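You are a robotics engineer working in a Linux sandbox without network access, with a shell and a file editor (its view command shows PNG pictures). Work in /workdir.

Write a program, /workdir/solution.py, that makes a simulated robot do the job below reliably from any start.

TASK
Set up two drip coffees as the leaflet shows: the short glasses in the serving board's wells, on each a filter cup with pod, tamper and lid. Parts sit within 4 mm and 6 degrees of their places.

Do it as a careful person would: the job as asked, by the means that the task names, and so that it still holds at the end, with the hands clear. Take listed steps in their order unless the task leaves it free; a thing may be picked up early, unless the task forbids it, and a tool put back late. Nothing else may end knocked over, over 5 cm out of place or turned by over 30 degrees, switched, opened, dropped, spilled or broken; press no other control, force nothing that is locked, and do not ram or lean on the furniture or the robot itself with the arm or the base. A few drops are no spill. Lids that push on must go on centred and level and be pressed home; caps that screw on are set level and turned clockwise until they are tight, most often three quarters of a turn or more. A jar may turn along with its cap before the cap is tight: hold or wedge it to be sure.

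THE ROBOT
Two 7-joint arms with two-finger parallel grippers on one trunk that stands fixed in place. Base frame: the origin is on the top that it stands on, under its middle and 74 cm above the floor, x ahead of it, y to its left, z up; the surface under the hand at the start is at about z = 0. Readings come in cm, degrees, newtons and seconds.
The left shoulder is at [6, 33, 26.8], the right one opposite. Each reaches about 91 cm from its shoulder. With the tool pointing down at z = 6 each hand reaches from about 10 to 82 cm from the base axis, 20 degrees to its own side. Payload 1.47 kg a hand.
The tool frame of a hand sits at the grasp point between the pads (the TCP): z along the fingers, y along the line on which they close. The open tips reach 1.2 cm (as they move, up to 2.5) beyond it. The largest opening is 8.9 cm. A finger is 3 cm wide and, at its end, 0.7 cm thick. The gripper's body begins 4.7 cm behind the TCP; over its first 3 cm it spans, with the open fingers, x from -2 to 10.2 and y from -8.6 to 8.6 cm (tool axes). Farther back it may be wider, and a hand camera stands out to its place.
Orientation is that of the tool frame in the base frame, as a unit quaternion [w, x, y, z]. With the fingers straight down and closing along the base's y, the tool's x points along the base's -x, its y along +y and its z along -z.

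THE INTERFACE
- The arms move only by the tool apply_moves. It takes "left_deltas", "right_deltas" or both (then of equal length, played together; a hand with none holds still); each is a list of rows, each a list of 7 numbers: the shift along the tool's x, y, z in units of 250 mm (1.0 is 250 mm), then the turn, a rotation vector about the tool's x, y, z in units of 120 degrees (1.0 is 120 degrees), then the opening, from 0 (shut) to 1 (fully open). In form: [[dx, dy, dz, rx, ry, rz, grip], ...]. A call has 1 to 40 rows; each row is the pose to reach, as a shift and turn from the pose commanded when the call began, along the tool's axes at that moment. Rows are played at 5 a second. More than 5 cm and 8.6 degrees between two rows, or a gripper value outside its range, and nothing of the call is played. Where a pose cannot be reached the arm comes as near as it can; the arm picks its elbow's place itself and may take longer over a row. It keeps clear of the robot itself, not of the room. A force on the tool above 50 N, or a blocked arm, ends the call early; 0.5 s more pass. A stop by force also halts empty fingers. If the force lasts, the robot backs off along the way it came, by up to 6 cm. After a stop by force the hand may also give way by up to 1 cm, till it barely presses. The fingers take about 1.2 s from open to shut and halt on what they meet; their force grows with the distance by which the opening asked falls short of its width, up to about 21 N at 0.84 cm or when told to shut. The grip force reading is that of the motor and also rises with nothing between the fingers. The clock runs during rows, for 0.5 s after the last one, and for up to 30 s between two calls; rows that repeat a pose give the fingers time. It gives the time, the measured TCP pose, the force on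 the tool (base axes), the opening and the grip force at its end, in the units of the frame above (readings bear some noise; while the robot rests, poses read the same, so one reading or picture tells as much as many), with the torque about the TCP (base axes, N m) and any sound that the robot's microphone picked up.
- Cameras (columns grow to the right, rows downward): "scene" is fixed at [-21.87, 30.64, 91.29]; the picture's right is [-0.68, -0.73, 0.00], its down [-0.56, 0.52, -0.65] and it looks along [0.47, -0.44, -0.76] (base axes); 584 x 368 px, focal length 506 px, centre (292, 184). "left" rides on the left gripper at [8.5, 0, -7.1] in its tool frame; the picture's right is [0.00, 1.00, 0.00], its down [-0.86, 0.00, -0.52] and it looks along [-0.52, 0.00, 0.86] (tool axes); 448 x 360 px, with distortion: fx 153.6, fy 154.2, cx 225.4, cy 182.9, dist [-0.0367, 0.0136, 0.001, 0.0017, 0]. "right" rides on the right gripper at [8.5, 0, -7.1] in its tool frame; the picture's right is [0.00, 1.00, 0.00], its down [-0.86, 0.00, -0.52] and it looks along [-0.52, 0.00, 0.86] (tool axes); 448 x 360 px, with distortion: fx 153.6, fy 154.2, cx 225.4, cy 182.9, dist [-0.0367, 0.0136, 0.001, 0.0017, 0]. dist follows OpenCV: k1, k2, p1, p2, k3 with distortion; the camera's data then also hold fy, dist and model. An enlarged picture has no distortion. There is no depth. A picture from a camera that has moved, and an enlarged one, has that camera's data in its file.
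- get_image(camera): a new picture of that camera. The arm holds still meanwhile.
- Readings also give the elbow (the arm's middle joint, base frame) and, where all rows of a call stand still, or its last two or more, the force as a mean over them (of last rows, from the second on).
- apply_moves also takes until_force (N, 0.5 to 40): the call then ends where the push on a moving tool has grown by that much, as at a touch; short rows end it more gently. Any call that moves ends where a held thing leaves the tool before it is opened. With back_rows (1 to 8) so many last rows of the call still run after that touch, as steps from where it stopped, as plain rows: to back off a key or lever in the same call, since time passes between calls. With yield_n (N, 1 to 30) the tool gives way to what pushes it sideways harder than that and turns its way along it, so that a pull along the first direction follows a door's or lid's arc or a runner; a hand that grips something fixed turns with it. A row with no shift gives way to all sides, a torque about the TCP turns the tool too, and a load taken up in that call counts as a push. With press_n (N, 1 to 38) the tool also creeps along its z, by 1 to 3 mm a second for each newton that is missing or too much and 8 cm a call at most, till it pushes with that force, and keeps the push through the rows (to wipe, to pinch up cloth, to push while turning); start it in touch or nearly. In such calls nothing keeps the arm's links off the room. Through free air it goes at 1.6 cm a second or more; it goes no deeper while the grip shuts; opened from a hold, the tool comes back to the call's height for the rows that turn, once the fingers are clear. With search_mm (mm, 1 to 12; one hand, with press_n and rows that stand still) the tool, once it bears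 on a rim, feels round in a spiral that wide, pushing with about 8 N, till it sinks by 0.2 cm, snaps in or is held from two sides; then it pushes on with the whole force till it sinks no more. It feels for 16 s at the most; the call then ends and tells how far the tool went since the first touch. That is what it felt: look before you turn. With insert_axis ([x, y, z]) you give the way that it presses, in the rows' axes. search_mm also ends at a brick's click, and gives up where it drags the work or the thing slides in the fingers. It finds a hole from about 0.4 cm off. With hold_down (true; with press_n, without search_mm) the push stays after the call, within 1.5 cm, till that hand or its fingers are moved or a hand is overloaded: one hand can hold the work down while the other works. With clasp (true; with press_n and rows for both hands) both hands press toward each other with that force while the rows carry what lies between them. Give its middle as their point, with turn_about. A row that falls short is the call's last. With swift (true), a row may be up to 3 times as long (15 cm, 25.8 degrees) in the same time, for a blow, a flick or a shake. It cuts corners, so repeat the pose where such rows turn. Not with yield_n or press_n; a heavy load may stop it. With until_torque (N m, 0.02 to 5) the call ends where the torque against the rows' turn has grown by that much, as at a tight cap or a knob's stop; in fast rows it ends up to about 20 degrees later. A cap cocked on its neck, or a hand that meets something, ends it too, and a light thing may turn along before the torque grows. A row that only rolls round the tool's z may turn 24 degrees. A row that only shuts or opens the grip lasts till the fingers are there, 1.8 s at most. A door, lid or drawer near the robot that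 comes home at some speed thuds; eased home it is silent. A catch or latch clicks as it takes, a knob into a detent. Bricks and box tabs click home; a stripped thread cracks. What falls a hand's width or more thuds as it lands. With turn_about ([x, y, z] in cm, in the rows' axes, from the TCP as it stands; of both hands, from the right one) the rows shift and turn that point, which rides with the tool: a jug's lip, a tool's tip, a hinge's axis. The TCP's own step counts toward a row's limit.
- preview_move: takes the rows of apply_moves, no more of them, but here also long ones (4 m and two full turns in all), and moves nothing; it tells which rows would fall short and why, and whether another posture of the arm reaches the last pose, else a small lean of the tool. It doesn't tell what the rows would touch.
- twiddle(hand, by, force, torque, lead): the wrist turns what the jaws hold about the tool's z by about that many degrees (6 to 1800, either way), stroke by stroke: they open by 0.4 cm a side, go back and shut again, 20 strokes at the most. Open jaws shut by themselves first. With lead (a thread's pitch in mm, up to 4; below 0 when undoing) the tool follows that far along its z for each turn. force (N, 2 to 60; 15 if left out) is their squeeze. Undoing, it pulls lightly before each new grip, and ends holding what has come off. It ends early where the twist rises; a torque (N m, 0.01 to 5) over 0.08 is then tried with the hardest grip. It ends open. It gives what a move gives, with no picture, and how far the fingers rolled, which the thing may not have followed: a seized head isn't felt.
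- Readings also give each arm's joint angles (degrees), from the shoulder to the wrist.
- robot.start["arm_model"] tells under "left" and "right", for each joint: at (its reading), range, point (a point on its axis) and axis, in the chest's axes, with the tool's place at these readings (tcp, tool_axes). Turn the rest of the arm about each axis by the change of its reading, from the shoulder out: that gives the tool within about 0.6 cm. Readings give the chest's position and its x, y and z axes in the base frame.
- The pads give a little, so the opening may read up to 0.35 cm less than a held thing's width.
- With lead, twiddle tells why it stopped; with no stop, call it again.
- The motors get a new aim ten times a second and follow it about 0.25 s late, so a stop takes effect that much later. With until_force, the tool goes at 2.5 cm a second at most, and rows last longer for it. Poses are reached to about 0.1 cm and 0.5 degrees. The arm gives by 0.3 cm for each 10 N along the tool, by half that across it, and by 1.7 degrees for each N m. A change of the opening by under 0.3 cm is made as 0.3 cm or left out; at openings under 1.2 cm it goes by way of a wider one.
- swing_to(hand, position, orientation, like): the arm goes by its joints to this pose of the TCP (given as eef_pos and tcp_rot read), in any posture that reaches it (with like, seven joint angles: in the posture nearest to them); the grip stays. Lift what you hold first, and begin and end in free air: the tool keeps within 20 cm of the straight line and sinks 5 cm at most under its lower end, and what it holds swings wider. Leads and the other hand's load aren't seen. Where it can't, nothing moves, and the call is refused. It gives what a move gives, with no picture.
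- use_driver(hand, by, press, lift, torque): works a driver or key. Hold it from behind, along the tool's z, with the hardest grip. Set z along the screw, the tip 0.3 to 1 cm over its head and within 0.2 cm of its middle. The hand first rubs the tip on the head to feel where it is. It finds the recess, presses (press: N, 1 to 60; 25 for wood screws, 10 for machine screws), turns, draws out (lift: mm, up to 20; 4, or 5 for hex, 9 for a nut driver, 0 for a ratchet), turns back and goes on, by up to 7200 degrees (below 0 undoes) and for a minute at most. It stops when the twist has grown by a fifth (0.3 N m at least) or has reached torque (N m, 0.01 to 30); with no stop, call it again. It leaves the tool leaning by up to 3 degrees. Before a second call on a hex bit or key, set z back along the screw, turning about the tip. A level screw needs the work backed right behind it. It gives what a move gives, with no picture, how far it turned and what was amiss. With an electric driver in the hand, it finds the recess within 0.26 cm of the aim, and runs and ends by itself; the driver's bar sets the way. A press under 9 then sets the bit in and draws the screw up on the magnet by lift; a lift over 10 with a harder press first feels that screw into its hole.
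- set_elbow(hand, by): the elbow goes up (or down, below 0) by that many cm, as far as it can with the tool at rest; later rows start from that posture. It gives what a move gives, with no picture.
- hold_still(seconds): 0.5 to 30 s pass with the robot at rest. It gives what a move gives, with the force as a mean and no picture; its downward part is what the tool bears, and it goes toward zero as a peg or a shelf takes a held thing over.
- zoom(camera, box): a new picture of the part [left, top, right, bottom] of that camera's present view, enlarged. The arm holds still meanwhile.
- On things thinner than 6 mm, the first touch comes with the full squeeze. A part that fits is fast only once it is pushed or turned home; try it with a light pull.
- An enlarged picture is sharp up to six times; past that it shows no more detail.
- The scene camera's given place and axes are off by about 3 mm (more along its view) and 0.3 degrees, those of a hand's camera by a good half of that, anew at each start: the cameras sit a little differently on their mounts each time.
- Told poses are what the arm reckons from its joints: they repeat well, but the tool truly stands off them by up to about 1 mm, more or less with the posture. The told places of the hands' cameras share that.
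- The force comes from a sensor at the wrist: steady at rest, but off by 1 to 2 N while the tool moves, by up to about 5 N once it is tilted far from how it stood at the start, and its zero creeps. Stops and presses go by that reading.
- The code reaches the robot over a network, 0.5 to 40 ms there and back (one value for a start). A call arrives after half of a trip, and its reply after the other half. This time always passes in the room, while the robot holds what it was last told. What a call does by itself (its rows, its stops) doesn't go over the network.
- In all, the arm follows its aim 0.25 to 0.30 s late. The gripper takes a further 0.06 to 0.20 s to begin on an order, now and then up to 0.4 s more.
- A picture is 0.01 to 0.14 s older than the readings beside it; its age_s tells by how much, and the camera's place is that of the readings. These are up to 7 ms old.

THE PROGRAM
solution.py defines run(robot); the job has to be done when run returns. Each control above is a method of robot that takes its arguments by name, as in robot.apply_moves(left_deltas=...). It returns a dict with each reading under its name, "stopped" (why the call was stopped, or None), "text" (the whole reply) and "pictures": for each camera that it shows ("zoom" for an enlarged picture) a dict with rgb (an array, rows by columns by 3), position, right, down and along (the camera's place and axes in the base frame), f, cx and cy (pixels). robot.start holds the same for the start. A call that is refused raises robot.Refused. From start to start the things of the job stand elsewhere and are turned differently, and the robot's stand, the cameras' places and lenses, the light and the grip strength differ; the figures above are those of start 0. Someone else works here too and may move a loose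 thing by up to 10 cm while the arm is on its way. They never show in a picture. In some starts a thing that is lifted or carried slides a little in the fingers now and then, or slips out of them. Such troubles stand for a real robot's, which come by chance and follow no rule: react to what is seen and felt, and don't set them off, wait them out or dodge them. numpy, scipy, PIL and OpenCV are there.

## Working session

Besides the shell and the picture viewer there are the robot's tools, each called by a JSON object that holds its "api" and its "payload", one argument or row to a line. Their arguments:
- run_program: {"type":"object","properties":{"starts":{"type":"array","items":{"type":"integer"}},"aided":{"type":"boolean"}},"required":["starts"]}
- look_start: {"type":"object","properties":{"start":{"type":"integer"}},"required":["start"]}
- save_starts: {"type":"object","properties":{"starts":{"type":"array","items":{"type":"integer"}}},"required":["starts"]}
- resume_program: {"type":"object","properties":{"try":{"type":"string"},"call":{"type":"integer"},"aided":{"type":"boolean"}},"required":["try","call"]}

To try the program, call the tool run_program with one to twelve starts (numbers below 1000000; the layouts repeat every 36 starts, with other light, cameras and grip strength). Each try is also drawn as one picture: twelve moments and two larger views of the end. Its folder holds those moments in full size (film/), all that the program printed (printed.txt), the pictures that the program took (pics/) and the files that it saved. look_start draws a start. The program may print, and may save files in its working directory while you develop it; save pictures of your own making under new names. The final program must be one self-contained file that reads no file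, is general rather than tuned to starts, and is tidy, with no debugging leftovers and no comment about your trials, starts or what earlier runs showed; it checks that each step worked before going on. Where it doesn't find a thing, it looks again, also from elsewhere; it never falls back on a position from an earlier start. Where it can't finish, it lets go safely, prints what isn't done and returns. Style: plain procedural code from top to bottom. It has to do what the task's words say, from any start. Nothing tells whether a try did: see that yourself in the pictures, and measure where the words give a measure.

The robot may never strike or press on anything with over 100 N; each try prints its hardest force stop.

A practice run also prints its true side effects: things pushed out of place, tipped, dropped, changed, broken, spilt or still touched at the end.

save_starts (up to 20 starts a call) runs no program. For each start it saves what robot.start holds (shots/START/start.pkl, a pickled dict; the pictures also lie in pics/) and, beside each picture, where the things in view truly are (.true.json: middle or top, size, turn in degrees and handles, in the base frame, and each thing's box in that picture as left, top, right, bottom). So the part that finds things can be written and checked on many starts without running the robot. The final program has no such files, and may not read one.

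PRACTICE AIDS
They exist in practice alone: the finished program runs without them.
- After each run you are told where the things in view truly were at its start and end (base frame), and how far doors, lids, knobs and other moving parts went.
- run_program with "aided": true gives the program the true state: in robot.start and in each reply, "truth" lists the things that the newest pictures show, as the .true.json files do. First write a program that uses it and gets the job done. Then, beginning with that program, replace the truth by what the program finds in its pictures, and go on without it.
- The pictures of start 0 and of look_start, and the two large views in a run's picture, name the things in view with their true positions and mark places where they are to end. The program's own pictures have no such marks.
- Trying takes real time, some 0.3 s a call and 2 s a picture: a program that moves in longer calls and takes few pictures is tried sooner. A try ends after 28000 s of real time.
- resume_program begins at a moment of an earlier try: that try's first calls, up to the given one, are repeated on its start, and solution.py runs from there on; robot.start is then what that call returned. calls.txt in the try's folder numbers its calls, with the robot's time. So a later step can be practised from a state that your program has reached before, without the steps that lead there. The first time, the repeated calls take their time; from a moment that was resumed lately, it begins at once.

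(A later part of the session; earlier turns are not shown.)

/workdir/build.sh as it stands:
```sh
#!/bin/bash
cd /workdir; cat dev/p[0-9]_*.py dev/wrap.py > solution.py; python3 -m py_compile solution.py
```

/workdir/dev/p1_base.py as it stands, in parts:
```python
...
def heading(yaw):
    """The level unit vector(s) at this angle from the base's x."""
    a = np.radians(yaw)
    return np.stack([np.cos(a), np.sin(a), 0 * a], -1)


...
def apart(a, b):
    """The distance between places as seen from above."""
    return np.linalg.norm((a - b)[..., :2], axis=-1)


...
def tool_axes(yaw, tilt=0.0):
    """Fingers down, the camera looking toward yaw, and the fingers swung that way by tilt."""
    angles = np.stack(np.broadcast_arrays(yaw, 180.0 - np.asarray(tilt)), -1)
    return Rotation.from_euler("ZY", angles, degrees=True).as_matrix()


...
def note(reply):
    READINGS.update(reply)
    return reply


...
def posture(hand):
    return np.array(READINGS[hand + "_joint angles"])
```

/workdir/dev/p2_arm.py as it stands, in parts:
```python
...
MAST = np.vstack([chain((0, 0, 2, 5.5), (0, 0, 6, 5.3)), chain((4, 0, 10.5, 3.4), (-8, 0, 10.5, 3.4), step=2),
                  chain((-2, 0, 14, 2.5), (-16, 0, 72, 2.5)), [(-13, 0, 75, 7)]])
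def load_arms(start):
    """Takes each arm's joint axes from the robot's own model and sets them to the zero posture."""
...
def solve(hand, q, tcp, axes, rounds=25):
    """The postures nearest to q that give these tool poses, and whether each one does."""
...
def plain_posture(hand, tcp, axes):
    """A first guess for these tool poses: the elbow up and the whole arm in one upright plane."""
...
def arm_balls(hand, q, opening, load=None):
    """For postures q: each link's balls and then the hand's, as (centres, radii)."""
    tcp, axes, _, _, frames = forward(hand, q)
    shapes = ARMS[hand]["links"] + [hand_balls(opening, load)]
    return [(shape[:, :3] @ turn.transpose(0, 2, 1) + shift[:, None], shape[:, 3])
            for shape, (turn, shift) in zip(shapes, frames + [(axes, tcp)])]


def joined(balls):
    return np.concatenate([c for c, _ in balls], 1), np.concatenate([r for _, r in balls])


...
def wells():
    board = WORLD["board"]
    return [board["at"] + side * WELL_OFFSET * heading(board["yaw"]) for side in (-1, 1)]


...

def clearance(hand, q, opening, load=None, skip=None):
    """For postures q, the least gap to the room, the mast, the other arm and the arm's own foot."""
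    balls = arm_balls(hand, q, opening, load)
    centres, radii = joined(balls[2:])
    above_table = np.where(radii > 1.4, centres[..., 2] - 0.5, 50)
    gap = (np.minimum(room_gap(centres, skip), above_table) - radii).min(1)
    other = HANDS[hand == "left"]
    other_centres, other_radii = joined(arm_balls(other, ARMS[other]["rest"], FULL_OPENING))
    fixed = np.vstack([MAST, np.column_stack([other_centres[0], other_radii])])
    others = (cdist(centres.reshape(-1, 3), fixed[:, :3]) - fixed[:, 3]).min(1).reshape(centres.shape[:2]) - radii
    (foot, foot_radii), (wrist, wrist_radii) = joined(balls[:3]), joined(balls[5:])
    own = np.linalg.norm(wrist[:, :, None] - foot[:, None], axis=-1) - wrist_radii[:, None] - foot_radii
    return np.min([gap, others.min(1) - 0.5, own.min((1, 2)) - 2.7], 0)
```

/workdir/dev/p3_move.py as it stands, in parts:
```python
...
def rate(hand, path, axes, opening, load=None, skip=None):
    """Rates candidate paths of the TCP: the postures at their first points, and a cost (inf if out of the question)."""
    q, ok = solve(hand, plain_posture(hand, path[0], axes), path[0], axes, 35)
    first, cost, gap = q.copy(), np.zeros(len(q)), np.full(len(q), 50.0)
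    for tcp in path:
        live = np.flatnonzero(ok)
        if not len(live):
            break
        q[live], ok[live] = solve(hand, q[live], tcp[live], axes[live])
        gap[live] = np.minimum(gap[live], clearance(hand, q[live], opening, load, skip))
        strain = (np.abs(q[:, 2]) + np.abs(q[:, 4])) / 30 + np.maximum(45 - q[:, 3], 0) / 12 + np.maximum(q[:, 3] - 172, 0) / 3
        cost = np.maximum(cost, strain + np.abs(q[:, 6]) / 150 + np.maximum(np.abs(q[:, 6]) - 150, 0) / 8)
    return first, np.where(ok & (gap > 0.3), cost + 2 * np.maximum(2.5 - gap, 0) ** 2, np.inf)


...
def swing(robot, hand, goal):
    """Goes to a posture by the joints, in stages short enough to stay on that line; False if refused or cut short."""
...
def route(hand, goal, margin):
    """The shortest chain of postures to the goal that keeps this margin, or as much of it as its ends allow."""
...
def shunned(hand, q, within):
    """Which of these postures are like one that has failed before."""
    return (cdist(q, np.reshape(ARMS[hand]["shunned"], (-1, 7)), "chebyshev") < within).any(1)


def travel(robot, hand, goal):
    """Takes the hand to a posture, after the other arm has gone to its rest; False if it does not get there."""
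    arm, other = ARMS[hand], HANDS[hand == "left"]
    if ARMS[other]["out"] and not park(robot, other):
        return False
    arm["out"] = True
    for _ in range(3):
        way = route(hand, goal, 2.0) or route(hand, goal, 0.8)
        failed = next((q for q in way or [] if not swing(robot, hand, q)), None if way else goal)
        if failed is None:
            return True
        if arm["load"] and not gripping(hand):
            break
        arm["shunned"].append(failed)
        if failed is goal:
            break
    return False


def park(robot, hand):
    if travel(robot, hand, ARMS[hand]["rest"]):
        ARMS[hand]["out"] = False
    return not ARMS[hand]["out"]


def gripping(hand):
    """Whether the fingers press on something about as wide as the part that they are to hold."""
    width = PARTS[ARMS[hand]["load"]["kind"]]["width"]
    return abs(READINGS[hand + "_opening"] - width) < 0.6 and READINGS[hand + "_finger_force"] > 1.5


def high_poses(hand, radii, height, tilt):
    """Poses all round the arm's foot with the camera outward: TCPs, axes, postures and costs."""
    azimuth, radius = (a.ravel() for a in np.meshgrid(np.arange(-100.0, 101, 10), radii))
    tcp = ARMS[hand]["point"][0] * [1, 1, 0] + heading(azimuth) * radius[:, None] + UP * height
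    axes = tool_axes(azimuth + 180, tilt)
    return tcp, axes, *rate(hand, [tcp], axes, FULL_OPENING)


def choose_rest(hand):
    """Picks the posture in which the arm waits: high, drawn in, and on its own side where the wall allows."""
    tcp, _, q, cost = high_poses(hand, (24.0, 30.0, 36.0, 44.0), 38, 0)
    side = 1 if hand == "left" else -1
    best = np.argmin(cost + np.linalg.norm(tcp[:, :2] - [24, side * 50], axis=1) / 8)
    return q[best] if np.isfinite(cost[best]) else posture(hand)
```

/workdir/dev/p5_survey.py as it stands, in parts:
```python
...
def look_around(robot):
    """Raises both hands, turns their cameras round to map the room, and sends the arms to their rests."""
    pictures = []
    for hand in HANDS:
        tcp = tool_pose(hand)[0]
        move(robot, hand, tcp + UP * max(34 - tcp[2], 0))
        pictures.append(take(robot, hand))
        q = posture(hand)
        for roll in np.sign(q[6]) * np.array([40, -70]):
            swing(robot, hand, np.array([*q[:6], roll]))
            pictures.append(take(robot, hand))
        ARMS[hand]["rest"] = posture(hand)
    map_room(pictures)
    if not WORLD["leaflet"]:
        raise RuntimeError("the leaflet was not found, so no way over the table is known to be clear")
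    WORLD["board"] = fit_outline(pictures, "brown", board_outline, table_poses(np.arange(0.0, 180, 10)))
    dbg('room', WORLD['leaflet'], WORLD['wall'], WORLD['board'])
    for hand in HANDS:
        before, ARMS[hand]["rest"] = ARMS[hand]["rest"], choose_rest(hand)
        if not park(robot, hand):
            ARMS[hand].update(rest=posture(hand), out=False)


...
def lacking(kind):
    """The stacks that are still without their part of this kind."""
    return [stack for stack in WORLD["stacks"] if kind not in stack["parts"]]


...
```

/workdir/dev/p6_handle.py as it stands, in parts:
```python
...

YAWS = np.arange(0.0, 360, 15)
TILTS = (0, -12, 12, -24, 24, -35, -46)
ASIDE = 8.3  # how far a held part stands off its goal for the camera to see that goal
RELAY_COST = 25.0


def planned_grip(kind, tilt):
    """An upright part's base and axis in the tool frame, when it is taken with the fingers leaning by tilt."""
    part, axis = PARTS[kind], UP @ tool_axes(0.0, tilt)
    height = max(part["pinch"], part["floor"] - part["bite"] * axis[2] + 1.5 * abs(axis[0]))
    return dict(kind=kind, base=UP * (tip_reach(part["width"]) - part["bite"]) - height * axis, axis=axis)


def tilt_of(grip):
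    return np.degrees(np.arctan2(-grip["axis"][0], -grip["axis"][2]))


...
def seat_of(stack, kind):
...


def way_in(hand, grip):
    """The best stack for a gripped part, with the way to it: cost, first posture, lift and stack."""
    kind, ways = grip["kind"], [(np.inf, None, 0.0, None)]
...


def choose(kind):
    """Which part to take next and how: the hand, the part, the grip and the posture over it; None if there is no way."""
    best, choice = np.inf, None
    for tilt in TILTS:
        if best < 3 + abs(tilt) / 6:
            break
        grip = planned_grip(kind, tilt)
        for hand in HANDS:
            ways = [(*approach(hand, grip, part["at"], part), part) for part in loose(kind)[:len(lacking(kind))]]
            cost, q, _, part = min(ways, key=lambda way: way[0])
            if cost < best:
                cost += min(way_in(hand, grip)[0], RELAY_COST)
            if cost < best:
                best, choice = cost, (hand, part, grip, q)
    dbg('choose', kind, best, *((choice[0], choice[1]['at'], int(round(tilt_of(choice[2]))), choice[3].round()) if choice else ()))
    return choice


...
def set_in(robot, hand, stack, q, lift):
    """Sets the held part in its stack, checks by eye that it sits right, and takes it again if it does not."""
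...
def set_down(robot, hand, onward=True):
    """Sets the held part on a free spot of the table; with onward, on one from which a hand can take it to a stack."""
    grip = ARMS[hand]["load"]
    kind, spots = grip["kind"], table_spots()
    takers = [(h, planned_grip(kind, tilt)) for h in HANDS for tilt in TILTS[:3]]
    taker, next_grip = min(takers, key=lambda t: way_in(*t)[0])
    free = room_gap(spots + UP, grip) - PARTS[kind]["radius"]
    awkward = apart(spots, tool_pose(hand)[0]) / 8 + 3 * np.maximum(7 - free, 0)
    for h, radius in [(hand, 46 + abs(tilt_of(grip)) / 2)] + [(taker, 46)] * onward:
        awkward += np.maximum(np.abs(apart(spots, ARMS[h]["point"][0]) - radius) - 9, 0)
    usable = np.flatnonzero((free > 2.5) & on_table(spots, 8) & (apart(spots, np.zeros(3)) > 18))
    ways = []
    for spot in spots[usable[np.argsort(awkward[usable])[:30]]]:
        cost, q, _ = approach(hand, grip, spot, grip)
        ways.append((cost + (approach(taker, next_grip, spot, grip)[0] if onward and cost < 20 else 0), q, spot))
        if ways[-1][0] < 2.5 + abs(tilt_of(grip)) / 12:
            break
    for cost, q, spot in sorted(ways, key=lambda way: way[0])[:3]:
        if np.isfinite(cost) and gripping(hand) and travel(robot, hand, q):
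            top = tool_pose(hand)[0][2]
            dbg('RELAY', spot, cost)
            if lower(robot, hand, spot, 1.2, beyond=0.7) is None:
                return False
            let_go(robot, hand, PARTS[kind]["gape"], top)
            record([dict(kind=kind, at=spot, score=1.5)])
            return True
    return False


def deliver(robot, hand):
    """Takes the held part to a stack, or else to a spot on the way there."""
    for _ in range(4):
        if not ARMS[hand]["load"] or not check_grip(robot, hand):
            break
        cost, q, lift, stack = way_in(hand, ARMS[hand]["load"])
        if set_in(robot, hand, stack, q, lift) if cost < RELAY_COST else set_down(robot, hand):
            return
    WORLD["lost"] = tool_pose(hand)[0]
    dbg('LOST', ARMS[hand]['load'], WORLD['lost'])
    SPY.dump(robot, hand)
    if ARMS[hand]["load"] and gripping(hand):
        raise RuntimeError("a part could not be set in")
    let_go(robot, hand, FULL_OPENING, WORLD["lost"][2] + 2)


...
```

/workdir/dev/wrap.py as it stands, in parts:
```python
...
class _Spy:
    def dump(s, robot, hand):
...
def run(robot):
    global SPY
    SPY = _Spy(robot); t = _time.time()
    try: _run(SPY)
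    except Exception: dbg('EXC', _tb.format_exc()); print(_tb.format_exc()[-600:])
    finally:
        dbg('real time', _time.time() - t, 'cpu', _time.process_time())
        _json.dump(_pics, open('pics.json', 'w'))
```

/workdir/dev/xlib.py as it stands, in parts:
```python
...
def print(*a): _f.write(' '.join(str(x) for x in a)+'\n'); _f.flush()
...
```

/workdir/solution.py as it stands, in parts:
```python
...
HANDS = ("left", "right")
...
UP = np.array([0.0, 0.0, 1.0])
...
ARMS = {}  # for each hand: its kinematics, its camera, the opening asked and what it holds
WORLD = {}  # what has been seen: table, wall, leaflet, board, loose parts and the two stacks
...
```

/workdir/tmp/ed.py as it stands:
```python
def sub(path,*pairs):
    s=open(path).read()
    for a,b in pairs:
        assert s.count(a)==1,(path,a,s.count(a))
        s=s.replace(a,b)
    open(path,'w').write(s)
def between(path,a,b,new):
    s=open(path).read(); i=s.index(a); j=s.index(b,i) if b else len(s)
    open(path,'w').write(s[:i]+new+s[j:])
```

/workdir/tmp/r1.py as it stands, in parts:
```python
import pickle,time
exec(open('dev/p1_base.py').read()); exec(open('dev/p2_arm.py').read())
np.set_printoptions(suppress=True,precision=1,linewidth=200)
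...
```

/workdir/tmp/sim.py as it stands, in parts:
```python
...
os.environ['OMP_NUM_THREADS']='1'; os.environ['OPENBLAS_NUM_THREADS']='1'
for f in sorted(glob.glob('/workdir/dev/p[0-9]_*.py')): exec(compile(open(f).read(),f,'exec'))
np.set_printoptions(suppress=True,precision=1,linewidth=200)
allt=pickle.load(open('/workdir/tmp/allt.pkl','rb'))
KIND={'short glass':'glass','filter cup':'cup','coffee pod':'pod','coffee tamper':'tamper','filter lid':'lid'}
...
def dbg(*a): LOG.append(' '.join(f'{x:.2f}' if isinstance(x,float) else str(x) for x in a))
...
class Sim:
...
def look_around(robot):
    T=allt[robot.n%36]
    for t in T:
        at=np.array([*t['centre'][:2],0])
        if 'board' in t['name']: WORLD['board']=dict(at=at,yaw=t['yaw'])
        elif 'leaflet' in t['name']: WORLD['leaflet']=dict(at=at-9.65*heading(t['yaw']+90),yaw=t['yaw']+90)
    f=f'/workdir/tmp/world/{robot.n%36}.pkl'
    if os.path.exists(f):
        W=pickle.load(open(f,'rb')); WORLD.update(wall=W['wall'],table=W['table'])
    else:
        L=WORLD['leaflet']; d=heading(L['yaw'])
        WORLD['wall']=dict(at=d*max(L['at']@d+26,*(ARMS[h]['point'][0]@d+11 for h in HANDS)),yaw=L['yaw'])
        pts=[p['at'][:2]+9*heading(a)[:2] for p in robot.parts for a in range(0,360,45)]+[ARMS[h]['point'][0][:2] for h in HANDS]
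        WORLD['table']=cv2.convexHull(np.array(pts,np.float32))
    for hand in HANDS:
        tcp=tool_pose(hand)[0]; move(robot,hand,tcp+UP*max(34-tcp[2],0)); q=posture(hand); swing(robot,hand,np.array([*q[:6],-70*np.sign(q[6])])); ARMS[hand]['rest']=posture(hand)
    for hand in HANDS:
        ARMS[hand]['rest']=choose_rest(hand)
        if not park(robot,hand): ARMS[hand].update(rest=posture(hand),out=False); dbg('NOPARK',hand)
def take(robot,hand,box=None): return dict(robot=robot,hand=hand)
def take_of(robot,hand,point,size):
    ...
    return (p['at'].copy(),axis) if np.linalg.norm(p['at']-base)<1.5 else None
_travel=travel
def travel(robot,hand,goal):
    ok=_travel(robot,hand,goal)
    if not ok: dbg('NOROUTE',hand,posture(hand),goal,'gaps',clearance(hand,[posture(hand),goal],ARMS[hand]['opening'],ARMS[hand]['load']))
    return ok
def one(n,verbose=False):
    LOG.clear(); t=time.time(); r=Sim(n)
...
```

View /workdir/start0/pics/000_scene.png

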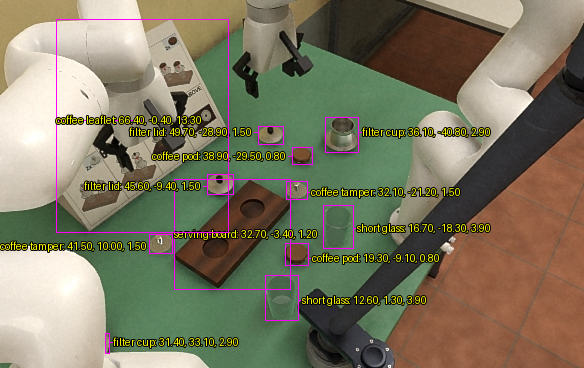

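```bash
cd /workdir && ls tmp/world; cat > tmp/q1.py <<'EOF'
import sys; sys.argv=['x']
exec(open('/workdir/tmp/sim.py').read().split("if __name__")[0])
for n in (31,18,24,2,29):
    r=Sim(n); note(r.start); load_arms(r.start)
    print(n,[(p['kind'],p['at'][:2].tolist(),[int(apart(p['at'],ARMS[h]['point'][0])) for h in HANDS]) for p in r.parts if min(apart(p['at'],ARMS[h]['point'][0]) for h in HANDS)>68 or min(apart(p['at'],ARMS[h]['point'][0]) for h in HANDS)<22 or apart(p['at'],0*UP)<20])
    print('  ',[(t['name'],t['centre'],t['yaw']) for t in allt[n] if t['name'] not in KIND])
mx=[]
for n in range(36):
    r=Sim(n); note(r.start); load_arms(r.start)
    mx+= [(round(min(apart(p['at'],ARMS[h]['point'][0]) for h in HANDS)),n,p['kind']) for p in r.parts]
print(sorted(mx)[-25:]); print(sorted(mx)[:12])
EOF
python3 tmp/q1.py; python3 tmp/sim.py '[18,24]' survey,choose | cut -c1-420
```

```text
31 [('glass', [79.1, 0.9], [79, 80]), ('tamper', [90.8, 17.1], [86, 98])]
   [('serving board', [60.9, 14.2, 1.2], -160.0), ('coffee leaflet', [67.4, -19.2, 13.3], -171.0)]
18 [('glass', [26.1, -31.7], [67, 20]), ('cup', [15.9, -8.8], [42, 26])]
   [('serving board', [33.3, -20.2, 1.2], -51.0), ('coffee leaflet', [65.2, -5.1, 13.3], -45.0)]
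24 [('pod', [12.2, 6.4], [27, 39]), ('tamper', [23.8, -22.5], [58, 20]), ('pod', [74.6, -29.1], [92, 68])]
   [('serving board', [38.3, -17.7, 1.2], -34.0), ('coffee leaflet', [59.8, 7.2, 13.3], -37.0)]
2 [('lid', [17.0, -0.7], [35, 34]), ('tamper', [12.6, -46.4], [79, 14])]
   [('serving board', [20.7, -26.8, 1.2], -102.0), ('coffee leaflet', [62.0, -26.7, 13.3], -95.0)]
29 [('cup', [79.8, 7.0], [78, 83]), ('lid', [72.1, -6.8], [77, 71])]
   [('serving board', [53.2, -3.8, 1.2], -180.0), ('coffee leaflet', [56.0, -39.8, 13.3], 166.0)]
[(67, 29, 'glass'), (68, 14, 'pod'), (68, 23, 'tamper'), (69, 16, 'glass'), (69, 24, 'pod'), (71, 16, 'lid'), (71, 23, 'lid'), (71, 23, 'lid'), (71, 29, 'lid'), (72, 4, 'tamper'), (72, 8, 'tamper'), (75, 22, 'cup'), (77, 8, 'glass'), (77, 30, 'cup'), (78, 14, 'cup'), (78, 23, 'cup'), (78, 29, 'cup'), (79, 30, 'tamper'), (80, 16, 'cup'), (80, 31, 'glass'), (81, 8, 'pod'), (81, 19, 'glass'), (83, 16, 'tamper'), (84, 19, 'tamper'), (86, 31, 'tamper')]
[(12, 28, 'cup'), (13, 4, 'glass'), (13, 5, 'cup'), (13, 13, 'tamper'), (13, 26, 'tamper'), (13, 32, 'pod'), (13, 35, 'cup'), (14, 6, 'pod'), (14, 25, 'cup'), (14, 33, 'glass'), (15, 2, 'tamper'), (15, 6, 'cup')]
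Not done from this step on: pod
18 done 5 swings 74 short 0 relays 0 noroute 0 costs [1, 1, 0, 0, 0] t2
survey [('lid', [58.8, -26.0], 1.0), ('glass', [26.1, -31.7], 1.0), ('cup', [15.9, -8.8], 1.0), ('tamper', [30.5, 11.5], 1.0), ('lid', [36.5, -3.5], 1.0), ('glass', [45.6, -9.6], 1.0), ('cup', [29.6, -43.3], 1.0), ('pod'
survey [('cup', [29.6, -43.3], 1.0), ('pod', [45.9, -51.9], 1.0), ('tamper', [50.5, -35.5], 1.0), ('lid', [58.8, -26.0], 1.0), ('glass', [26.1, -31.7], 1.0), ('cup', [15.9, -8.8], 1.0), ('tamper', [30.5, 11.5], 1.0), ('l
choose glass 1.01 left [45.6 -9.6  0. ] 0 [47. 24. -0. 95.  0. 61.  2.]
choose glass 1.06 left [ 26.1 -31.7   0. ] 0 [73. 47. -0. 58.  0. 75. -2.]
choose cup 0.03 left [15.9 -8.8  0. ] 0 [ 77.   1.  -0. 134.  -0.  45.   2.]
choose cup 0.49 right [ 29.6 -43.3   0. ] 0 [-24. -36.   0. 166.   0.  50.   6.]
survey [('lid', [58.8, -26.0], 1.0), ('tamper', [30.5, 11.5], 1.0), ('lid', [36.5, -3.5], 1.0), ('pod', [45.9, -51.9], 1.0), ('tamper', [50.5, -35.5], 1.0)]
survey [('tamper', [30.5, 11.5], 1.0), ('lid', [36.5, -3.5], 1.0), ('pod', [45.9, -51.9], 1.0), ('tamper', [50.5, -35.5], 1.0), ('lid', [58.8, -26.0], 1.0)]
survey [('lid', [58.8, -26.0], 1.0), ('tamper', [30.5, 11.5], 1.0), ('lid', [36.5, -3.5], 1.0), ('pod', [45.9, -51.9], 1.0), ('tamper', [50.5, -35.5], 1.0)]
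choose pod 0.04 right [ 45.9 -51.9   0. ] 0 [-25.   7.   0. 134.   0.  39.   5.]
survey [('lid', [58.8, -26.0], 1.0), ('tamper', [30.5, 11.5], 1.0), ('lid', [36.5, -3.5], 1.0), ('tamper', [50.5, -35.5], 1.0)]
survey [('tamper', [30.5, 11.5], 1.0), ('lid', [36.5, -3.5], 1.0), ('tamper', [50.5, -35.5], 1.0), ('lid', [58.8, -26.0], 1.0)]
survey [('tamper', [30.5, 11.5], 1.0), ('lid', [36.5, -3.5], 1.0), ('lid', [58.8, -26.0], 1.0), ('tamper', [50.5, -35.5], 1.0)]
Not done from this step on: cup
24 done 3 swings 77 short 0 relays 0 noroute 0 costs [1, 1, 0] t1
survey [('pod', [74.6, -29.1], 1.0), ('tamper', [67.6, -26.0], 1.0), ('glass', [28.4, 7.9], 1.0), ('pod', [12.2, 6.4], 1.0), ('lid', [42.1, 0.1], 1.0), ('lid', [52.8, -11.4], 1.0), ('tamper', [23.8, -22.5], 1.0), ('glass
survey [('tamper', [23.8, -22.5], 1.0), ('glass', [37.7, -38.6], 1.0), ('cup', [32.6, -53.6], 1.0), ('pod', [74.6, -29.1], 1.0), ('tamper', [67.6, -26.0], 1.0), ('glass', [28.4, 7.9], 1.0), ('pod', [12.2, 6.4], 1.0), ('l
choose glass 1.02 left [28.4  7.9  0. ] 0 [ 48. -21.   0. 149.   0.  52.   3.]
choose glass 1.05 right [ 37.7 -38.6   0. ] 0 [-10. -25.  -0. 152.  -0.  53.   5.]
survey [('pod', [12.2, 6.4], 1.0), ('tamper', [23.8, -22.5], 1.0), ('lid', [42.1, 0.1], 1.0), ('cup', [32.6, -53.6], 1.0), ('pod', [74.6, -29.1], 1.0), ('tamper', [67.6, -26.0], 1.0), ('lid', [52.8, -11.4], 1.0)]
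survey [('pod', [12.2, 6.4], 1.0), ('lid', [42.1, 0.1], 1.0), ('pod', [74.6, -29.1], 1.0), ('tamper', [67.6, -26.0], 1.0), ('lid', [52.8, -11.4], 1.0), ('tamper', [23.8, -22.5], 1.0), ('cup', [32.6, -53.6], 1.0)]
survey [('pod', [74.6, -29.1], 1.0), ('pod', [12.2, 6.4], 1.0), ('tamper', [23.8, -22.5], 1.0), ('lid', [42.1, 0.1], 1.0), ('tamper', [67.6, -26.0], 1.0), ('lid', [52.8, -11.4], 1.0), ('cup', [32.6, -53.6], 1.0)]
choose cup 0.08 right [ 32.6 -53.6   0. ] 0 [-38. -17.  -0. 152.  -0.  44.   7.]
survey [('pod', [74.6, -29.1], 1.0), ('pod', [12.2, 6.4], 1.0), ('lid', [42.1, 0.1], 1.0), ('lid', [52.8, -11.4], 1.0), ('tamper', [23.8, -22.5], 1.0), ('tamper', [67.6, -26.0], 1.0)]
survey [('pod', [74.6, -29.1], 1.0), ('pod', [12.2, 6.4], 1.0), ('lid', [42.1, 0.1], 1.0), ('lid', [52.8, -11.4], 1.0), ('tamper', [67.6, -26.0], 1.0), ('tamper', [23.8, -22.5], 1.0)]
survey [('pod', [74.6, -29.1], 1.0), ('tamper', [67.6, -26.0], 1.0), ('pod', [12.2, 6.4], 1.0), ('lid', [42.1, 0.1], 1.0), ('lid', [52.8, -11.4], 1.0), ('tamper', [23.8, -22.5], 1.0)]
```

```bash
cd /workdir && cat > tmp/q1.py <<'EOF'
import sys; sys.argv=['x']
exec(open('/workdir/tmp/sim.py').read().split("if __name__")[0])
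print([(n,len(Sim(n).parts)) for n in range(36) if len(Sim(n).parts)!=10])
r=Sim(31); note(r.start); load_arms(r.start)
WORLD.update(table=None, wall=None, leaflet=None, board=None, lost=None, loose=[], stacks=[dict(parts=[], offset=np.zeros(3)) for _ in range(2)])
look_around(r); print(WORLD['wall'],WORLD['leaflet'])
WORLD['loose']=[dict(p,score=1) for p in r.parts if p['kind'] in ('tamper','lid')]
for s in WORLD['stacks']: s['parts']=['glass','cup','pod']
part=[p for p in WORLD['loose'] if p['at'][0]>90][0]
print([(p['kind'],p['at']) for p in WORLD['loose']], ARMS['left']['point'][0], ARMS['left']['limits'])
for tilt in (-12,-24,-35,-46,-55):
    grip=planned_grip('tamper',tilt); axes=tool_axes(YAWS,tilt_of(grip)); low=part['at']-axes@grip['base']
    for lift in (0,3,6):
        q,ok=solve('left',plain_posture('left',low+UP*lift,axes),low+UP*lift,axes,35)
        print(tilt,lift,YAWS[ok],clearance('left',q[ok],4.0,None,part) if ok.any() else '', q[ok][:,3])
EOF
python3 tmp/q1.py
```

```text
[(18, 9), (24, 9)]
{'at': array([  7.2, -45.3,  -0. ]), 'yaw': -81.0} {'at': array([65.9, -9.7,  0. ]), 'yaw': -81.0}
[('tamper', array([90.8, 17.1,  0. ])), ('lid', array([62.7, -0.4,  0. ])), ('tamper', array([28.2, -5.6,  0. ])), ('lid', array([48.8, 27.5,  0. ]))] [ 6.  33.  26.8] [[-175. -116. -175.   -3. -175.  -95. -175.]
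 [ 175.  118.  175.  181.  175.  178.  175.]]
-12 0 []  []
-12 3 []  []
-12 6 []  []
-24 0 []  []
-24 3 []  []
-24 6 []  []
-35 0 []  []
-35 3 []  []
-35 6 [165.] [7.] [22.9]
-46 0 [150. 165. 180. 195.] [-0.3 -2.9 -3.  -1.3] [43.3 50.1 48.5 35.7]
-46 3 [150. 165. 180. 195.] [ 2.  -0.3 -0.   1.7] [47.  53.5 52.  40.6]
-46 6 [150. 165. 180. 195.] [4.7 2.6 3.  4.6] [49.3 55.7 54.2 43.3]
-55 0 [135. 150. 165. 180. 195.] [ 2.5 -2.  -3.2 -3.6 -3. ] [31.4 51.4 55.9 55.  46.2]
-55 3 [135. 150. 165. 180. 195.] [ 4.6 -0.3 -3.2 -2.6 -0. ] [38.3 54.9 59.9 58.7 50. ]
-55 6 [135. 150. 165. 180. 195.] [ 6.5  2.3 -1.   0.   2.9] [42.  57.4 62.7 61.4 52.5]
```

```bash
cd /workdir && cat > tmp/e1.py <<'EOF'
import sys; sys.path.insert(0,'/workdir/tmp')
from ed import *
P='/workdir/dev/'
# ---- parking
between(P+'p3_move.py','def travel(','def gripping(','''def travel(robot, hand, goal):
    """Takes the hand to a posture, after the other arm has gone to rest; False if it does not get there."""
    arm, other = ARMS[hand], HANDS[hand == "left"]
    if ARMS[other]["out"]:
        park(robot, other)
    arm["out"] = True
    for _ in range(3):
        way = route(hand, goal, 2.0) or route(hand, goal, 0.8)
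        failed = next((q for q in way or [] if not swing(robot, hand, q)), None if way else goal)
        if failed is None:
            return True
        dbg('NOROUTE' if not way else 'SWINGFAIL', hand, posture(hand).round(), goal.round(), clearance(hand, [posture(hand), goal], arm["opening"], arm["load"]))
        if arm["load"] and not gripping(hand):
            break
        arm["shunned"].append(failed)
        if failed is goal:
            break
    return False


''')
between(P+'p3_move.py','def choose_rest(',None,'''def park(robot, hand):
    """Sends the arm to wait high, drawn in and on its own side, as far as the wall allows."""
    tcp, _, q, cost = high_poses(hand, (24.0, 30.0, 36.0, 44.0), 38, 0)
    cost += np.linalg.norm(tcp[:, :2] - [24, 50 if hand == "left" else -50], axis=1) / 8
    for _ in range(4):
        best = np.argmin(cost + 5 * shunned(hand, q, 15))
        if np.isinf(cost[best]) or travel(robot, hand, q[best]):
            break
    ARMS[hand].update(rest=posture(hand), out=False)
''')
sub(P+'p5_survey.py',('''        before, ARMS[hand]["rest"] = ARMS[hand]["rest"], choose_rest(hand)
        if not park(robot, hand):
            ARMS[hand].update(rest=posture(hand), out=False)
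''','''        park(robot, hand)
'''))
sub(P+'p6_handle.py',('YAWS = np.arange(0.0, 360, 15)','YAWS = np.arange(0.0, 360, 7.5)'),('-35, -46)','-35, -46, -55)'),
('''RELAY_COST = 25.0
''','''RELAY_COST = 20.0  # what it counts against a way that the part has to be set down and taken anew
'''),
('''def choose(kind):''','''def best_taker(kind):
    """The hand and grip that are best for setting in a part of this kind, after the cost of doing so."""
    takers = [(hand, planned_grip(kind, tilt)) for hand in HANDS for tilt in TILTS[:3]]
    return min(((way_in(*taker)[0], *taker) for taker in takers), key=lambda way: way[0])


def choose(kind):'''),
('''    best, choice = np.inf, None
''','''    best, choice, by_relay = np.inf, None, best_taker(kind)[0] + RELAY_COST
'''),
('min(way_in(hand, grip)[0], RELAY_COST)','min(way_in(hand, grip)[0], by_relay)'),
('''    takers = [(h, planned_grip(kind, tilt)) for h in HANDS for tilt in TILTS[:3]]
    taker, next_grip = min(takers, key=lambda t: way_in(*t)[0])
''','''    _, taker, next_grip = best_taker(kind)
'''),
('''        if set_in(robot, hand, stack, q, lift) if cost < RELAY_COST else set_down(robot, hand):
''','''        direct = cost < RELAY_COST or cost < best_taker(ARMS[hand]["load"]["kind"])[0] + RELAY_COST
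        if set_in(robot, hand, stack, q, lift) if direct else set_down(robot, hand):
'''))
sub(P+'wrap.py',("        _json.dump(_pics","        import pickle; pickle.dump({k: WORLD.get(k) for k in ('wall', 'table', 'leaflet', 'board')}, open('world.pkl', 'wb'))\n        _json.dump(_pics"))
sub('/workdir/tmp/sim.py',('''        ARMS[hand]['rest']=choose_rest(hand)
        if not park(robot,hand): ARMS[hand].update(rest=posture(hand),out=False); dbg('NOPARK',hand)
''','''        park(robot,hand)
'''),('''_travel=travel
def travel(robot,hand,goal):
    ok=_travel(robot,hand,goal)
    if not ok: dbg('NOROUTE',hand,posture(hand),goal,'gaps',clearance(hand,[posture(hand),goal],ARMS[hand]['opening'],ARMS[hand]['load']))
    return ok
''',''))
EOF
python3 tmp/e1.py && ./build.sh && (python3 tmp/sim.py '[2,31,29,14]' NOROUTE,EXC > tmp/a.txt & python3 tmp/sim.py '[30,28,8,19,16]' NOROUTE,EXC > tmp/b.txt; wait; cat tmp/a.txt tmp/b.txt | cut -c1-200)
```

```text
Not done from this step on: pod
2 done 5 swings 29 short 0 relays 0 noroute 0 costs [1.17, 13.0, 1.19, 17.48, 0.55, inf] t6

31 done 10 swings 46 short 0 relays 1 noroute 1 costs [1, 6, 0, 0, 0, 1, 4, 28, 0, 0, 0] t8
NOROUTE left [ 20. -29.   0. 131.   0.  66.   0.] [ 40. -72.   0. 150.   0.  90.   0.] [2.2 2.4]
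Not done from this step on: pod
29 done 5 swings 23 short 0 relays 0 noroute 8 costs [1, 4, 4, 8, 0, 20, 21, 21, 21, 21, 21, 21] t29
NOROUTE left [-40. -45.  -0. 129.  -0.  96.   0.] [ 70. -29.  -0. 131.  -0.  66.   0.] [12.8  2.5]
NOROUTE left [-40. -45.  -0. 129.  -0.  96.   0.] [ 73.  10.   0. 130.  -0.  40.  -2.] [12.8  3.2]
NOROUTE left [-40. -45.  -0. 129.  -0.  96.   0.] [ 73.  10.   0. 130.  -0.  40.  28.] [12.8  3.2]
NOROUTE left [-40. -45.  -0. 129.  -0.  96.   0.] [ 73.  10.  -0. 130.  -0.  40. -32.] [12.8  3.2]
NOROUTE left [-40. -45.  -0. 129.  -0.  96.   0.] [ 73.  10.   0. 130.  -0.  40.  58.] [12.8  3.2]
NOROUTE left [-40. -45.  -0. 129.  -0.  96.   0.] [ 73.  10.  -0. 130.  -0.  40. -62.] [12.8  3.2]
NOROUTE left [-40. -45.  -0. 129.  -0.  96.   0.] [ 73.  10.   0. 130.  -0.  40.  88.] [12.8  3.2]
NOROUTE left [-40. -45.  -0. 129.  -0.  96.   0.] [ 73.  10.  -0. 130.  -0.  40. -92.] [12.8  3.2]
14 done 10 swings 57 short 0 relays 1 noroute 1 costs [1, 2, 2, 6, 0, 21, 1, 0, 1, 0, 1] t11
NOROUTE left [ 60. -29.  -0. 131.   0.  66.  -0.] [30. 24. -0. 73. -0. 72.  0.] [3.1 4.2]
30 done 10 swings 55 short 0 relays 1 noroute 4 costs [1, 1, 0, 0, 1, 3, 0, 0, 0, 22, 0, 0, 0, 0] t12
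NOROUTE left [ -0. -45.   0. 129.   0.  96.   0.] [ 50.  -9.   0. 114.  -0.  64.   0.] [1.2 3.4]
NOROUTE left [ -0. -45.   0. 129.   0.  96.   0.] [ 80.  -6.  -0. 142.  -0.  44.  20.] [1.2 3.7]
NOROUTE left [ -0. -45.   0. 129.   0.  96.   0.] [ 80.  -6.  -0. 142.  -0.  44.  50.] [1.2 5.4]
NOROUTE left [ -0. -45.   0. 129.   0.  96.   0.] [24. 43. -0. 77.  0. 61.  2.] [1.2 4.8]
28 done 10 swings 62 short 0 relays 0 noroute 0 costs [1, 5, 0, 6, 0, 0, 0, 5, 0, 0] t8

8 done 10 swings 51 short 0 relays 1 noroute 0 costs [1, 6, 0, 0, 0, 22, 0, 0, 1, 0, 0] t8

19 done 10 swings 62 short 0 relays 1 noroute 0 costs [1, 8, 0, 0, 0, 0, 0, 23, 0, 0, 0] t8

16 done 10 swings 57 short 0 relays 1 noroute 1 costs [1, 10, 0, 6, 0, 2, 0, 24, 0, 0, 11] t11
NOROUTE right [ 30. -10.  -0. 114.   0.  64.  -0.] [ 40. -72.  -0. 150.  -0.  90.  -0.] [2.9 2.4]
```

```bash
cd /workdir && cat > tmp/q2.py <<'EOF'
import sys; sys.argv=['x']
exec(open('/workdir/tmp/sim.py').read().split("if __name__")[0])
r=one(2)
print([s['parts'] for s in WORLD['stacks']], wells(), [ARMS[h]['rest'] for h in HANDS], WORLD['wall'])
stack=lacking('pod')[0]
for hand in HANDS:
  for tilt in (0,-12,12):
    grip=planned_grip('pod',tilt); axes=tool_axes(YAWS,tilt_of(grip)); base=seat_of(stack,'pod'); low=base-axes@grip['base']; lift=8.5
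    G=[]
    for p in [low + UP * lift + heading(YAWS) * ASIDE, low + UP * lift, low + UP * 5]:
        q,ok=solve(hand,plain_posture(hand,p,axes),p,axes,35)
        G.append(np.where(ok,clearance(hand,q,6.8,grip,stack),-9))
    G=np.array(G); k=G.min(0).argmax(); print(hand,tilt,YAWS[k],G[:,k],q[k])
    b=arm_balls(hand,q[k:k+1],6.8,grip); c,rr=joined(b[2:]); other=HANDS[hand=='left']; oc,orr=joined(arm_balls(other,ARMS[other]['rest'],8.87))
    print('   other',(cdist(c[0],oc[0])-rr[:,None]-orr).min(),'mast',(cdist(c[0],MAST[:,:3])-rr[:,None]-MAST[:,3]).min())
EOF
python3 tmp/q2.py; grep -v '^    #' runs/012_start2/dev.log | grep choose | cut -c1-150
```

```text
Not done from this step on: pod
2 done 5 swings 29 short 0 relays 0 noroute 0 costs [1.17, 13.0, 1.19, 17.48, 0.55, inf] t6
[['glass', 'cup', 'pod'], ['glass', 'cup']] [array([ 22. , -20.7,   0. ]), array([ 19.4, -32.9,   0. ])] [array([-40. , -44.6,  -0. , 128.5,  -0. ,  96.1,  -0. ]), array([-40. , -44.6,   0. , 128.5,   0. ,  96.1,   0. ])] {'at': array([80.1, -7. , -0. ]), 'yaw': -5.0}
left 0 30.0 [ 1.7 -1.3 -1.4] [ 78.5  45.4  -0.   60.5   0.   74.1 -71.5]
   other -0.8826029391106083 mast 12.315624669225706
left -12 30.0 [ 3.1 -0.1 -0.1] [ 75.2  41.3  -1.   68.6  13.3  67.6 -80.4]
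   other 0.35232650634465035 mast 14.27189275938721
left 12 292.5 [ 0.1 -1.8 -1.5] [  79.1   33.2    0.2   84.    -3.2   51.1 -166.5]
   other -1.0431225953037462 mast 14.399981279269888
right 0 60.0 [ 1.9 -0.7 -0.7] [  0.6 -84.3  -0.  175.9   0.   88.4 120.6]
   other 39.31838545224845 mast 18.667954621967493
right -12 60.0 [3.4 0.2 0.1] [  8.  -70.8   7.5 172.   -2.1  86.4 130.3]
   other 39.36951374992309 mast 19.817913967081285
right 12 105.0 [-1.4 -1.4 -1.3] [ -8.6 -75.7  -9.  173.6   2.1  87.1  64.3]
   other 38.11651572474101 mast 17.087261147807247
[  44.1] choose glass 1.17 left [ 36.69 -20.14   0.  ] 0 [60. 31. -0. 85. -0. 64. -0.]
[  75.0] choose glass 9.83 right [ 43.28 -54.8    0.  ] -35 [-30. -16.  -1. 162.   1.  -1.  -1.]
[ 108.1] choose cup 1.20 right [ 29.94 -58.74   0.  ] 0 [-47. -14.   0. 150.   0.  44.  -2.]
[ 156.8] choose cup 10.10 right [21.39 14.03  0.  ] -35 [ 33.   4.  36. 150.  -8.  -9.   2.]
[ 184.9] choose pod 1.14 right [35.54 -1.53  0.  ] 0 [ 47.   6.   0. 136.   0.  39.   2.]
[ 208.4] choose pod 3.24 right [ 37.2  -43.04   0.  ] 0 [-18. -13.   0. 156.   0.  36.  -3.]
[ 232.1] choose tamper 0.83 left [35.23 12.67  0.  ] 0 [ 35.  -9.  -0. 150.  -0.  39.   5.]
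[ 262.3] choose tamper 27.08 right [ 12.51 -46.53   0.  ] 24 [-64. -31.   1. 167.  -1.  68.  -2.]
[ 286.5] choose tamper 2.17 right [ 36. -60.   0.] 0 [-42.  -1.   0. 141.   0.  40.   3.]
[ 312.1] choose lid 0.85 left [17.03 -0.47  0.  ] 0 [ 72. -10.  -0. 151.  -0.  39.  -3.]
[ 339.1] choose lid 3.86 right [ 43.9  -33.23   0.  ] 0 [ -0.  -5.   0. 146.   0.  39.  45.]
```

```bash
cd /workdir && cat > tmp/q3.py <<'EOF'
import sys,re; runs=sys.argv[1:]; sys.argv=['x']
exec(open('/workdir/tmp/sim.py').read().split("if __name__")[0])
r=Sim(0); note(r.start); load_arms(r.start)
rows=[]
for d in runs:
    for l in open(d+'/dev.log'):
        m=re.match(r'    #(\d+) (\w+) (\w) (\[.*?\]) q(\[.*?\]) F(\[.*?\]) op([\d.]+) (.*)',l)
        if m:
            h='left' if m[3]=='l' else 'right'; q=np.array(eval(m[5]),float); b=arm_balls(h,q,float(m[7]))
            (foot,fr),(w,wr)=joined(b[:3]),joined(b[5:])
            own=(np.linalg.norm(w[:,:,None]-foot[:,None],axis=-1)-wr[:,None]-fr).min()
            rows.append((round(own,2),d[-8:],m[1],m[2],m[5],m[8][:60]))
for x in sorted(rows)[:14]: print(x)
EOF
python3 tmp/q3.py runs/012_* ; grep -h REFUSED runs/012_*/dev.log | cut -c1-330
```

```text
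(np.float64(1.38), '2_start2', '307', 'apply', '[-22, -85, 15, 171, 15, 94, -110]', '27.6N  ')
(np.float64(1.38), '2_start2', '309', 'apply', '[-22, -85, 15, 171, 15, 94, -110]', '27.9N  ')
(np.float64(1.51), '2_start2', '310', 'apply', '[-21, -86, 17, 174, 16, 92, -109]', '27.6N stopped in row 12 (right hand): the force on the tool ')
(np.float64(1.51), '2_start2', '311', 'apply', '[-21, -86, 17, 174, 16, 92, -109]', '0.1N  ')
(np.float64(1.86), '2_start2', '312', 'apply', '[-15, -81, 9, 166, 9, 95, -103]', '0.0N  ')
(np.float64(1.88), '2_start2', '306', 'apply', '[-24, -83, 14, 166, 14, 96, -110]', '27.6N  ')
(np.float64(1.88), '2_start2', '87', 'apply', '[-24, -41, -6, 166, 13, 85, -153]', '26.8N  ')
(np.float64(1.95), '2_start2', '212', 'apply', '[13, -86, -11, 176, -11, 90, 132]', '0.1N  ')
(np.float64(1.99), '2_start2', '265', 'apply', '[14, -83, -9, 172, -9, 92, 132]', '28.6N  ')
(np.float64(2.02), '2_start2', '211', 'apply', '[13, -86, -11, 176, -11, 90, 132]', '7.9N  ')
(np.float64(2.08), '2_start2', '208', 'apply', '[14, -84, -10, 174, -10, 91, 133]', '7.9N  ')
(np.float64(2.08), '2_start2', '210', 'apply', '[14, -85, -10, 174, -10, 91, 133]', '7.4N  ')
(np.float64(2.11), '2_start2', '213', 'apply', '[14, -83, -9, 169, -9, 93, 133]', '0.1N  ')
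(np.float64(2.15), '2_start2', '93', 'apply', '[-22, -41, -8, 166, 13, 85, -152]', '0.1N  ')
[ 120.5] REFUSED 105 swing_to {'hand': 'right', 'position': [15.042942640415411, -24.743480069704503, 17.84407051834208], 'orientation': [-3.197577283217056e-16, 0.9659258262890682, 0.25881904510252074, -1.4669068106417997e-16], ' it found no way there; nothing moved
[ 121.7] REFUSED 107 swing_to {'hand': 'right', 'position': [15.042942640415411, -24.743480069704503, 17.84407051834208], 'orientation': [-3.197577283217056e-16, 0.9659258262890682, 0.25881904510252074, -1.4669068106417997e-16], ' it found no way there; nothing moved
[ 121.7] REFUSED 108 swing_to {'hand': 'right', 'position': [15.042942640415411, -24.743480069704503, 17.84407051834208], 'orientation': [-3.197577283217056e-16, 0.9659258262890682, 0.25881904510252074, -1.4669068106417997e-16], ' it found no way there; nothing moved
[ 122.6] REFUSED 110 swing_to {'hand': 'right', 'position': [15.042942640415411, -24.743480069704503, 17.84407051834208], 'orientation': [-3.197577283217056e-16, 0.9659258262890682, 0.25881904510252074, -1.4669068106417997e-16], ' it found no way there; nothing moved
[ 122.6] REFUSED 111 swing_to {'hand': 'right', 'position': [15.042942640415411, -24.743480069704503, 17.84407051834208], 'orientation': [-3.197577283217056e-16, 0.9659258262890682, 0.25881904510252074, -1.4669068106417997e-16], ' it found no way there; nothing moved
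[ 123.5] REFUSED 113 swing_to {'hand': 'right', 'position': [15.042942640415411, -24.743480069704503, 17.84407051834208], 'orientation': [-3.197577283217056e-16, 0.9659258262890682, 0.25881904510252074, -1.4669068106417997e-16], ' it found no way there; nothing moved
[ 123.5] REFUSED 115 swing_to {'hand': 'right', 'position': [16.257481240562427, -26.49821237368124, 17.834029867800368], 'orientation': [-3.859855013609527e-16, 0.9238795325112867, 0.3826834323650897, 2.298355842465261e-16], 'lik it found no way there; nothing moved
[ 123.5] REFUSED 116 swing_to {'hand': 'right', 'position': [16.257481240562427, -26.49821237368124, 17.834029867800368], 'orientation': [-3.859855013609527e-16, 0.9238795325112867, 0.3826834323650897, 2.298355842465261e-16], 'lik it found no way there; nothing moved
[ 126.2] REFUSED 118 swing_to {'hand': 'right', 'position': [16.257481240562427, -26.49821237368124, 17.834029867800368], 'orientation': [-3.859855013609527e-16, 0.9238795325112867, 0.3826834323650897, 2.298355842465261e-16], 'lik it found no way there; nothing moved
[ 126.2] REFUSED 119 swing_to {'hand': 'right', 'position': [16.257481240562427, -26.49821237368124, 17.834029867800368], 'orientation': [-3.859855013609527e-16, 0.9238795325112867, 0.3826834323650897, 2.298355842465261e-16], 'lik it found no way there; nothing moved
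[ 126.2] REFUSED 120 swing_to {'hand': 'right', 'position': [16.257481240562427, -26.49821237368124, 17.834029867800368], 'orientation': [-3.859855013609527e-16, 0.9238795325112867, 0.3826834323650897, 2.298355842465261e-16], 'lik it found no way there; nothing moved
[ 126.2] REFUSED 121 swing_to {'hand': 'right', 'position': [16.257481240562427, -26.49821237368124, 17.834029867800368], 'orientation': [-3.859855013609527e-16, 0.9238795325112867, 0.3826834323650897, 2.298355842465261e-16], 'lik it found no way there; nothing moved
[ 126.2] REFUSED 122 swing_to {'hand': 'right', 'position': [16.257481240562427, -26.49821237368124, 17.834029867800368], 'orientation': [-3.859855013609527e-16, 0.9238795325112867, 0.3826834323650897, 2.298355842465261e-16], 'lik it found no way there; nothing moved
[ 129.9] REFUSED 125 swing_to {'hand': 'right', 'position': [16.257481240562427, -26.49821237368124, 17.834029867800368], 'orientation': [-3.859855013609527e-16, 0.9238795325112867, 0.3826834323650897, 2.298355842465261e-16], 'lik it found no way there; nothing moved
[ 135.5] REFUSED 128 swing_to {'hand': 'right', 'position': [16.257481240562427, -26.49821237368124, 17.834029867800368], 'orientation': [-3.859855013609527e-16, 0.9238795325112867, 0.3826834323650897, 2.298355842465261e-16], 'lik it found no way there; nothing moved
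[ 135.5] REFUSED 129 swing_to {'hand': 'right', 'position': [16.257481240562427, -26.49821237368124, 17.834029867800368], 'orientation': [-3.859855013609527e-16, 0.9238795325112867, 0.3826834323650897, 2.298355842465261e-16], 'lik it found no way there; nothing moved
[ 135.5] REFUSED 130 swing_to {'hand': 'right', 'position': [16.257481240562427, -26.49821237368124, 17.834029867800368], 'orientation': [-3.859855013609527e-16, 0.9238795325112867, 0.3826834323650897, 2.298355842465261e-16], 'lik it found no way there; nothing moved
[ 135.5] REFUSED 131 swing_to {'hand': 'right', 'position': [16.257481240562427, -26.49821237368124, 17.834029867800368], 'orientation': [-3.859855013609527e-16, 0.9238795325112867, 0.3826834323650897, 2.298355842465261e-16], 'lik it found no way there; nothing moved
[ 135.5] REFUSED 132 swing_to {'hand': 'right', 'position': [16.257481240562427, -26.49821237368124, 17.834029867800368], 'orientation': [-3.859855013609527e-16, 0.9238795325112867, 0.3826834323650897, 2.298355842465261e-16], 'lik it found no way there; nothing moved
[ 140.0] REFUSED 135 swing_to {'hand': 'right', 'position': [16.257481240562427, -26.49821237368124, 17.834029867800368], 'orientation': [-3.859855013609527e-16, 0.9238795325112867, 0.3826834323650897, 2.298355842465261e-16], 'lik it found no way there; nothing moved
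[ 144.8] REFUSED 138 swing_to {'hand': 'right', 'position': [16.257481240562427, -26.49821237368124, 17.834029867800368], 'orientation': [-3.859855013609527e-16, 0.9238795325112867, 0.3826834323650897, 2.298355842465261e-16], 'lik it found no way there; nothing moved
[ 170.7] REFUSED 161 swing_to {'hand': 'right', 'position': [23.74379574106108, -40.42019828790133, 17.845413199408213], 'orientation': [-0.2604188614360106, 0.4768584753741137, 0.8259431073677966, 0.15035289975213656], 'like': [- it found no way there; nothing moved
[ 170.7] REFUSED 162 swing_to {'hand': 'right', 'position': [23.74379574106108, -40.42019828790133, 17.845413199408213], 'orientation': [-0.2604188614360106, 0.4768584753741137, 0.8259431073677966, 0.15035289975213656], 'like': [- it found no way there; nothing moved
```

```bash
cd /workdir && cat > tmp/e2.py <<'EOF'
import sys; sys.path.insert(0,'/workdir/tmp')
from ed import *
P='/workdir/dev/'
sub(P+'p2_arm.py',('def clearance(hand, q, opening, load=None, skip=None):','def clearance(hand, q, opening, load=None, skip=None, swinging=True):'),
('''the other arm and the arm's own foot."""''','''the other arm and the arm's own foot.

    Swings by the joints need more room from that foot than straight moves do.
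    """'''),
('own.min((1, 2)) - 2.7','own.min((1, 2)) - (2.7 if swinging else 1.0)'))
sub(P+'p3_move.py',('    for tcp in path:\n','    for k, tcp in enumerate(path):\n'),('clearance(hand, q[live], opening, load, skip))','clearance(hand, q[live], opening, load, skip, k == 0))'))
EOF
python3 tmp/e2.py && ./build.sh && python3 tmp/sim.py '[2]' NOROUTE,EXC | cut -c1-200
```

```text
2 done 10 swings 54 short 0 relays 1 noroute 0 costs [1, 11, 1, 13, 1, 5, 1, 25, 4, 1, 6] t11
```

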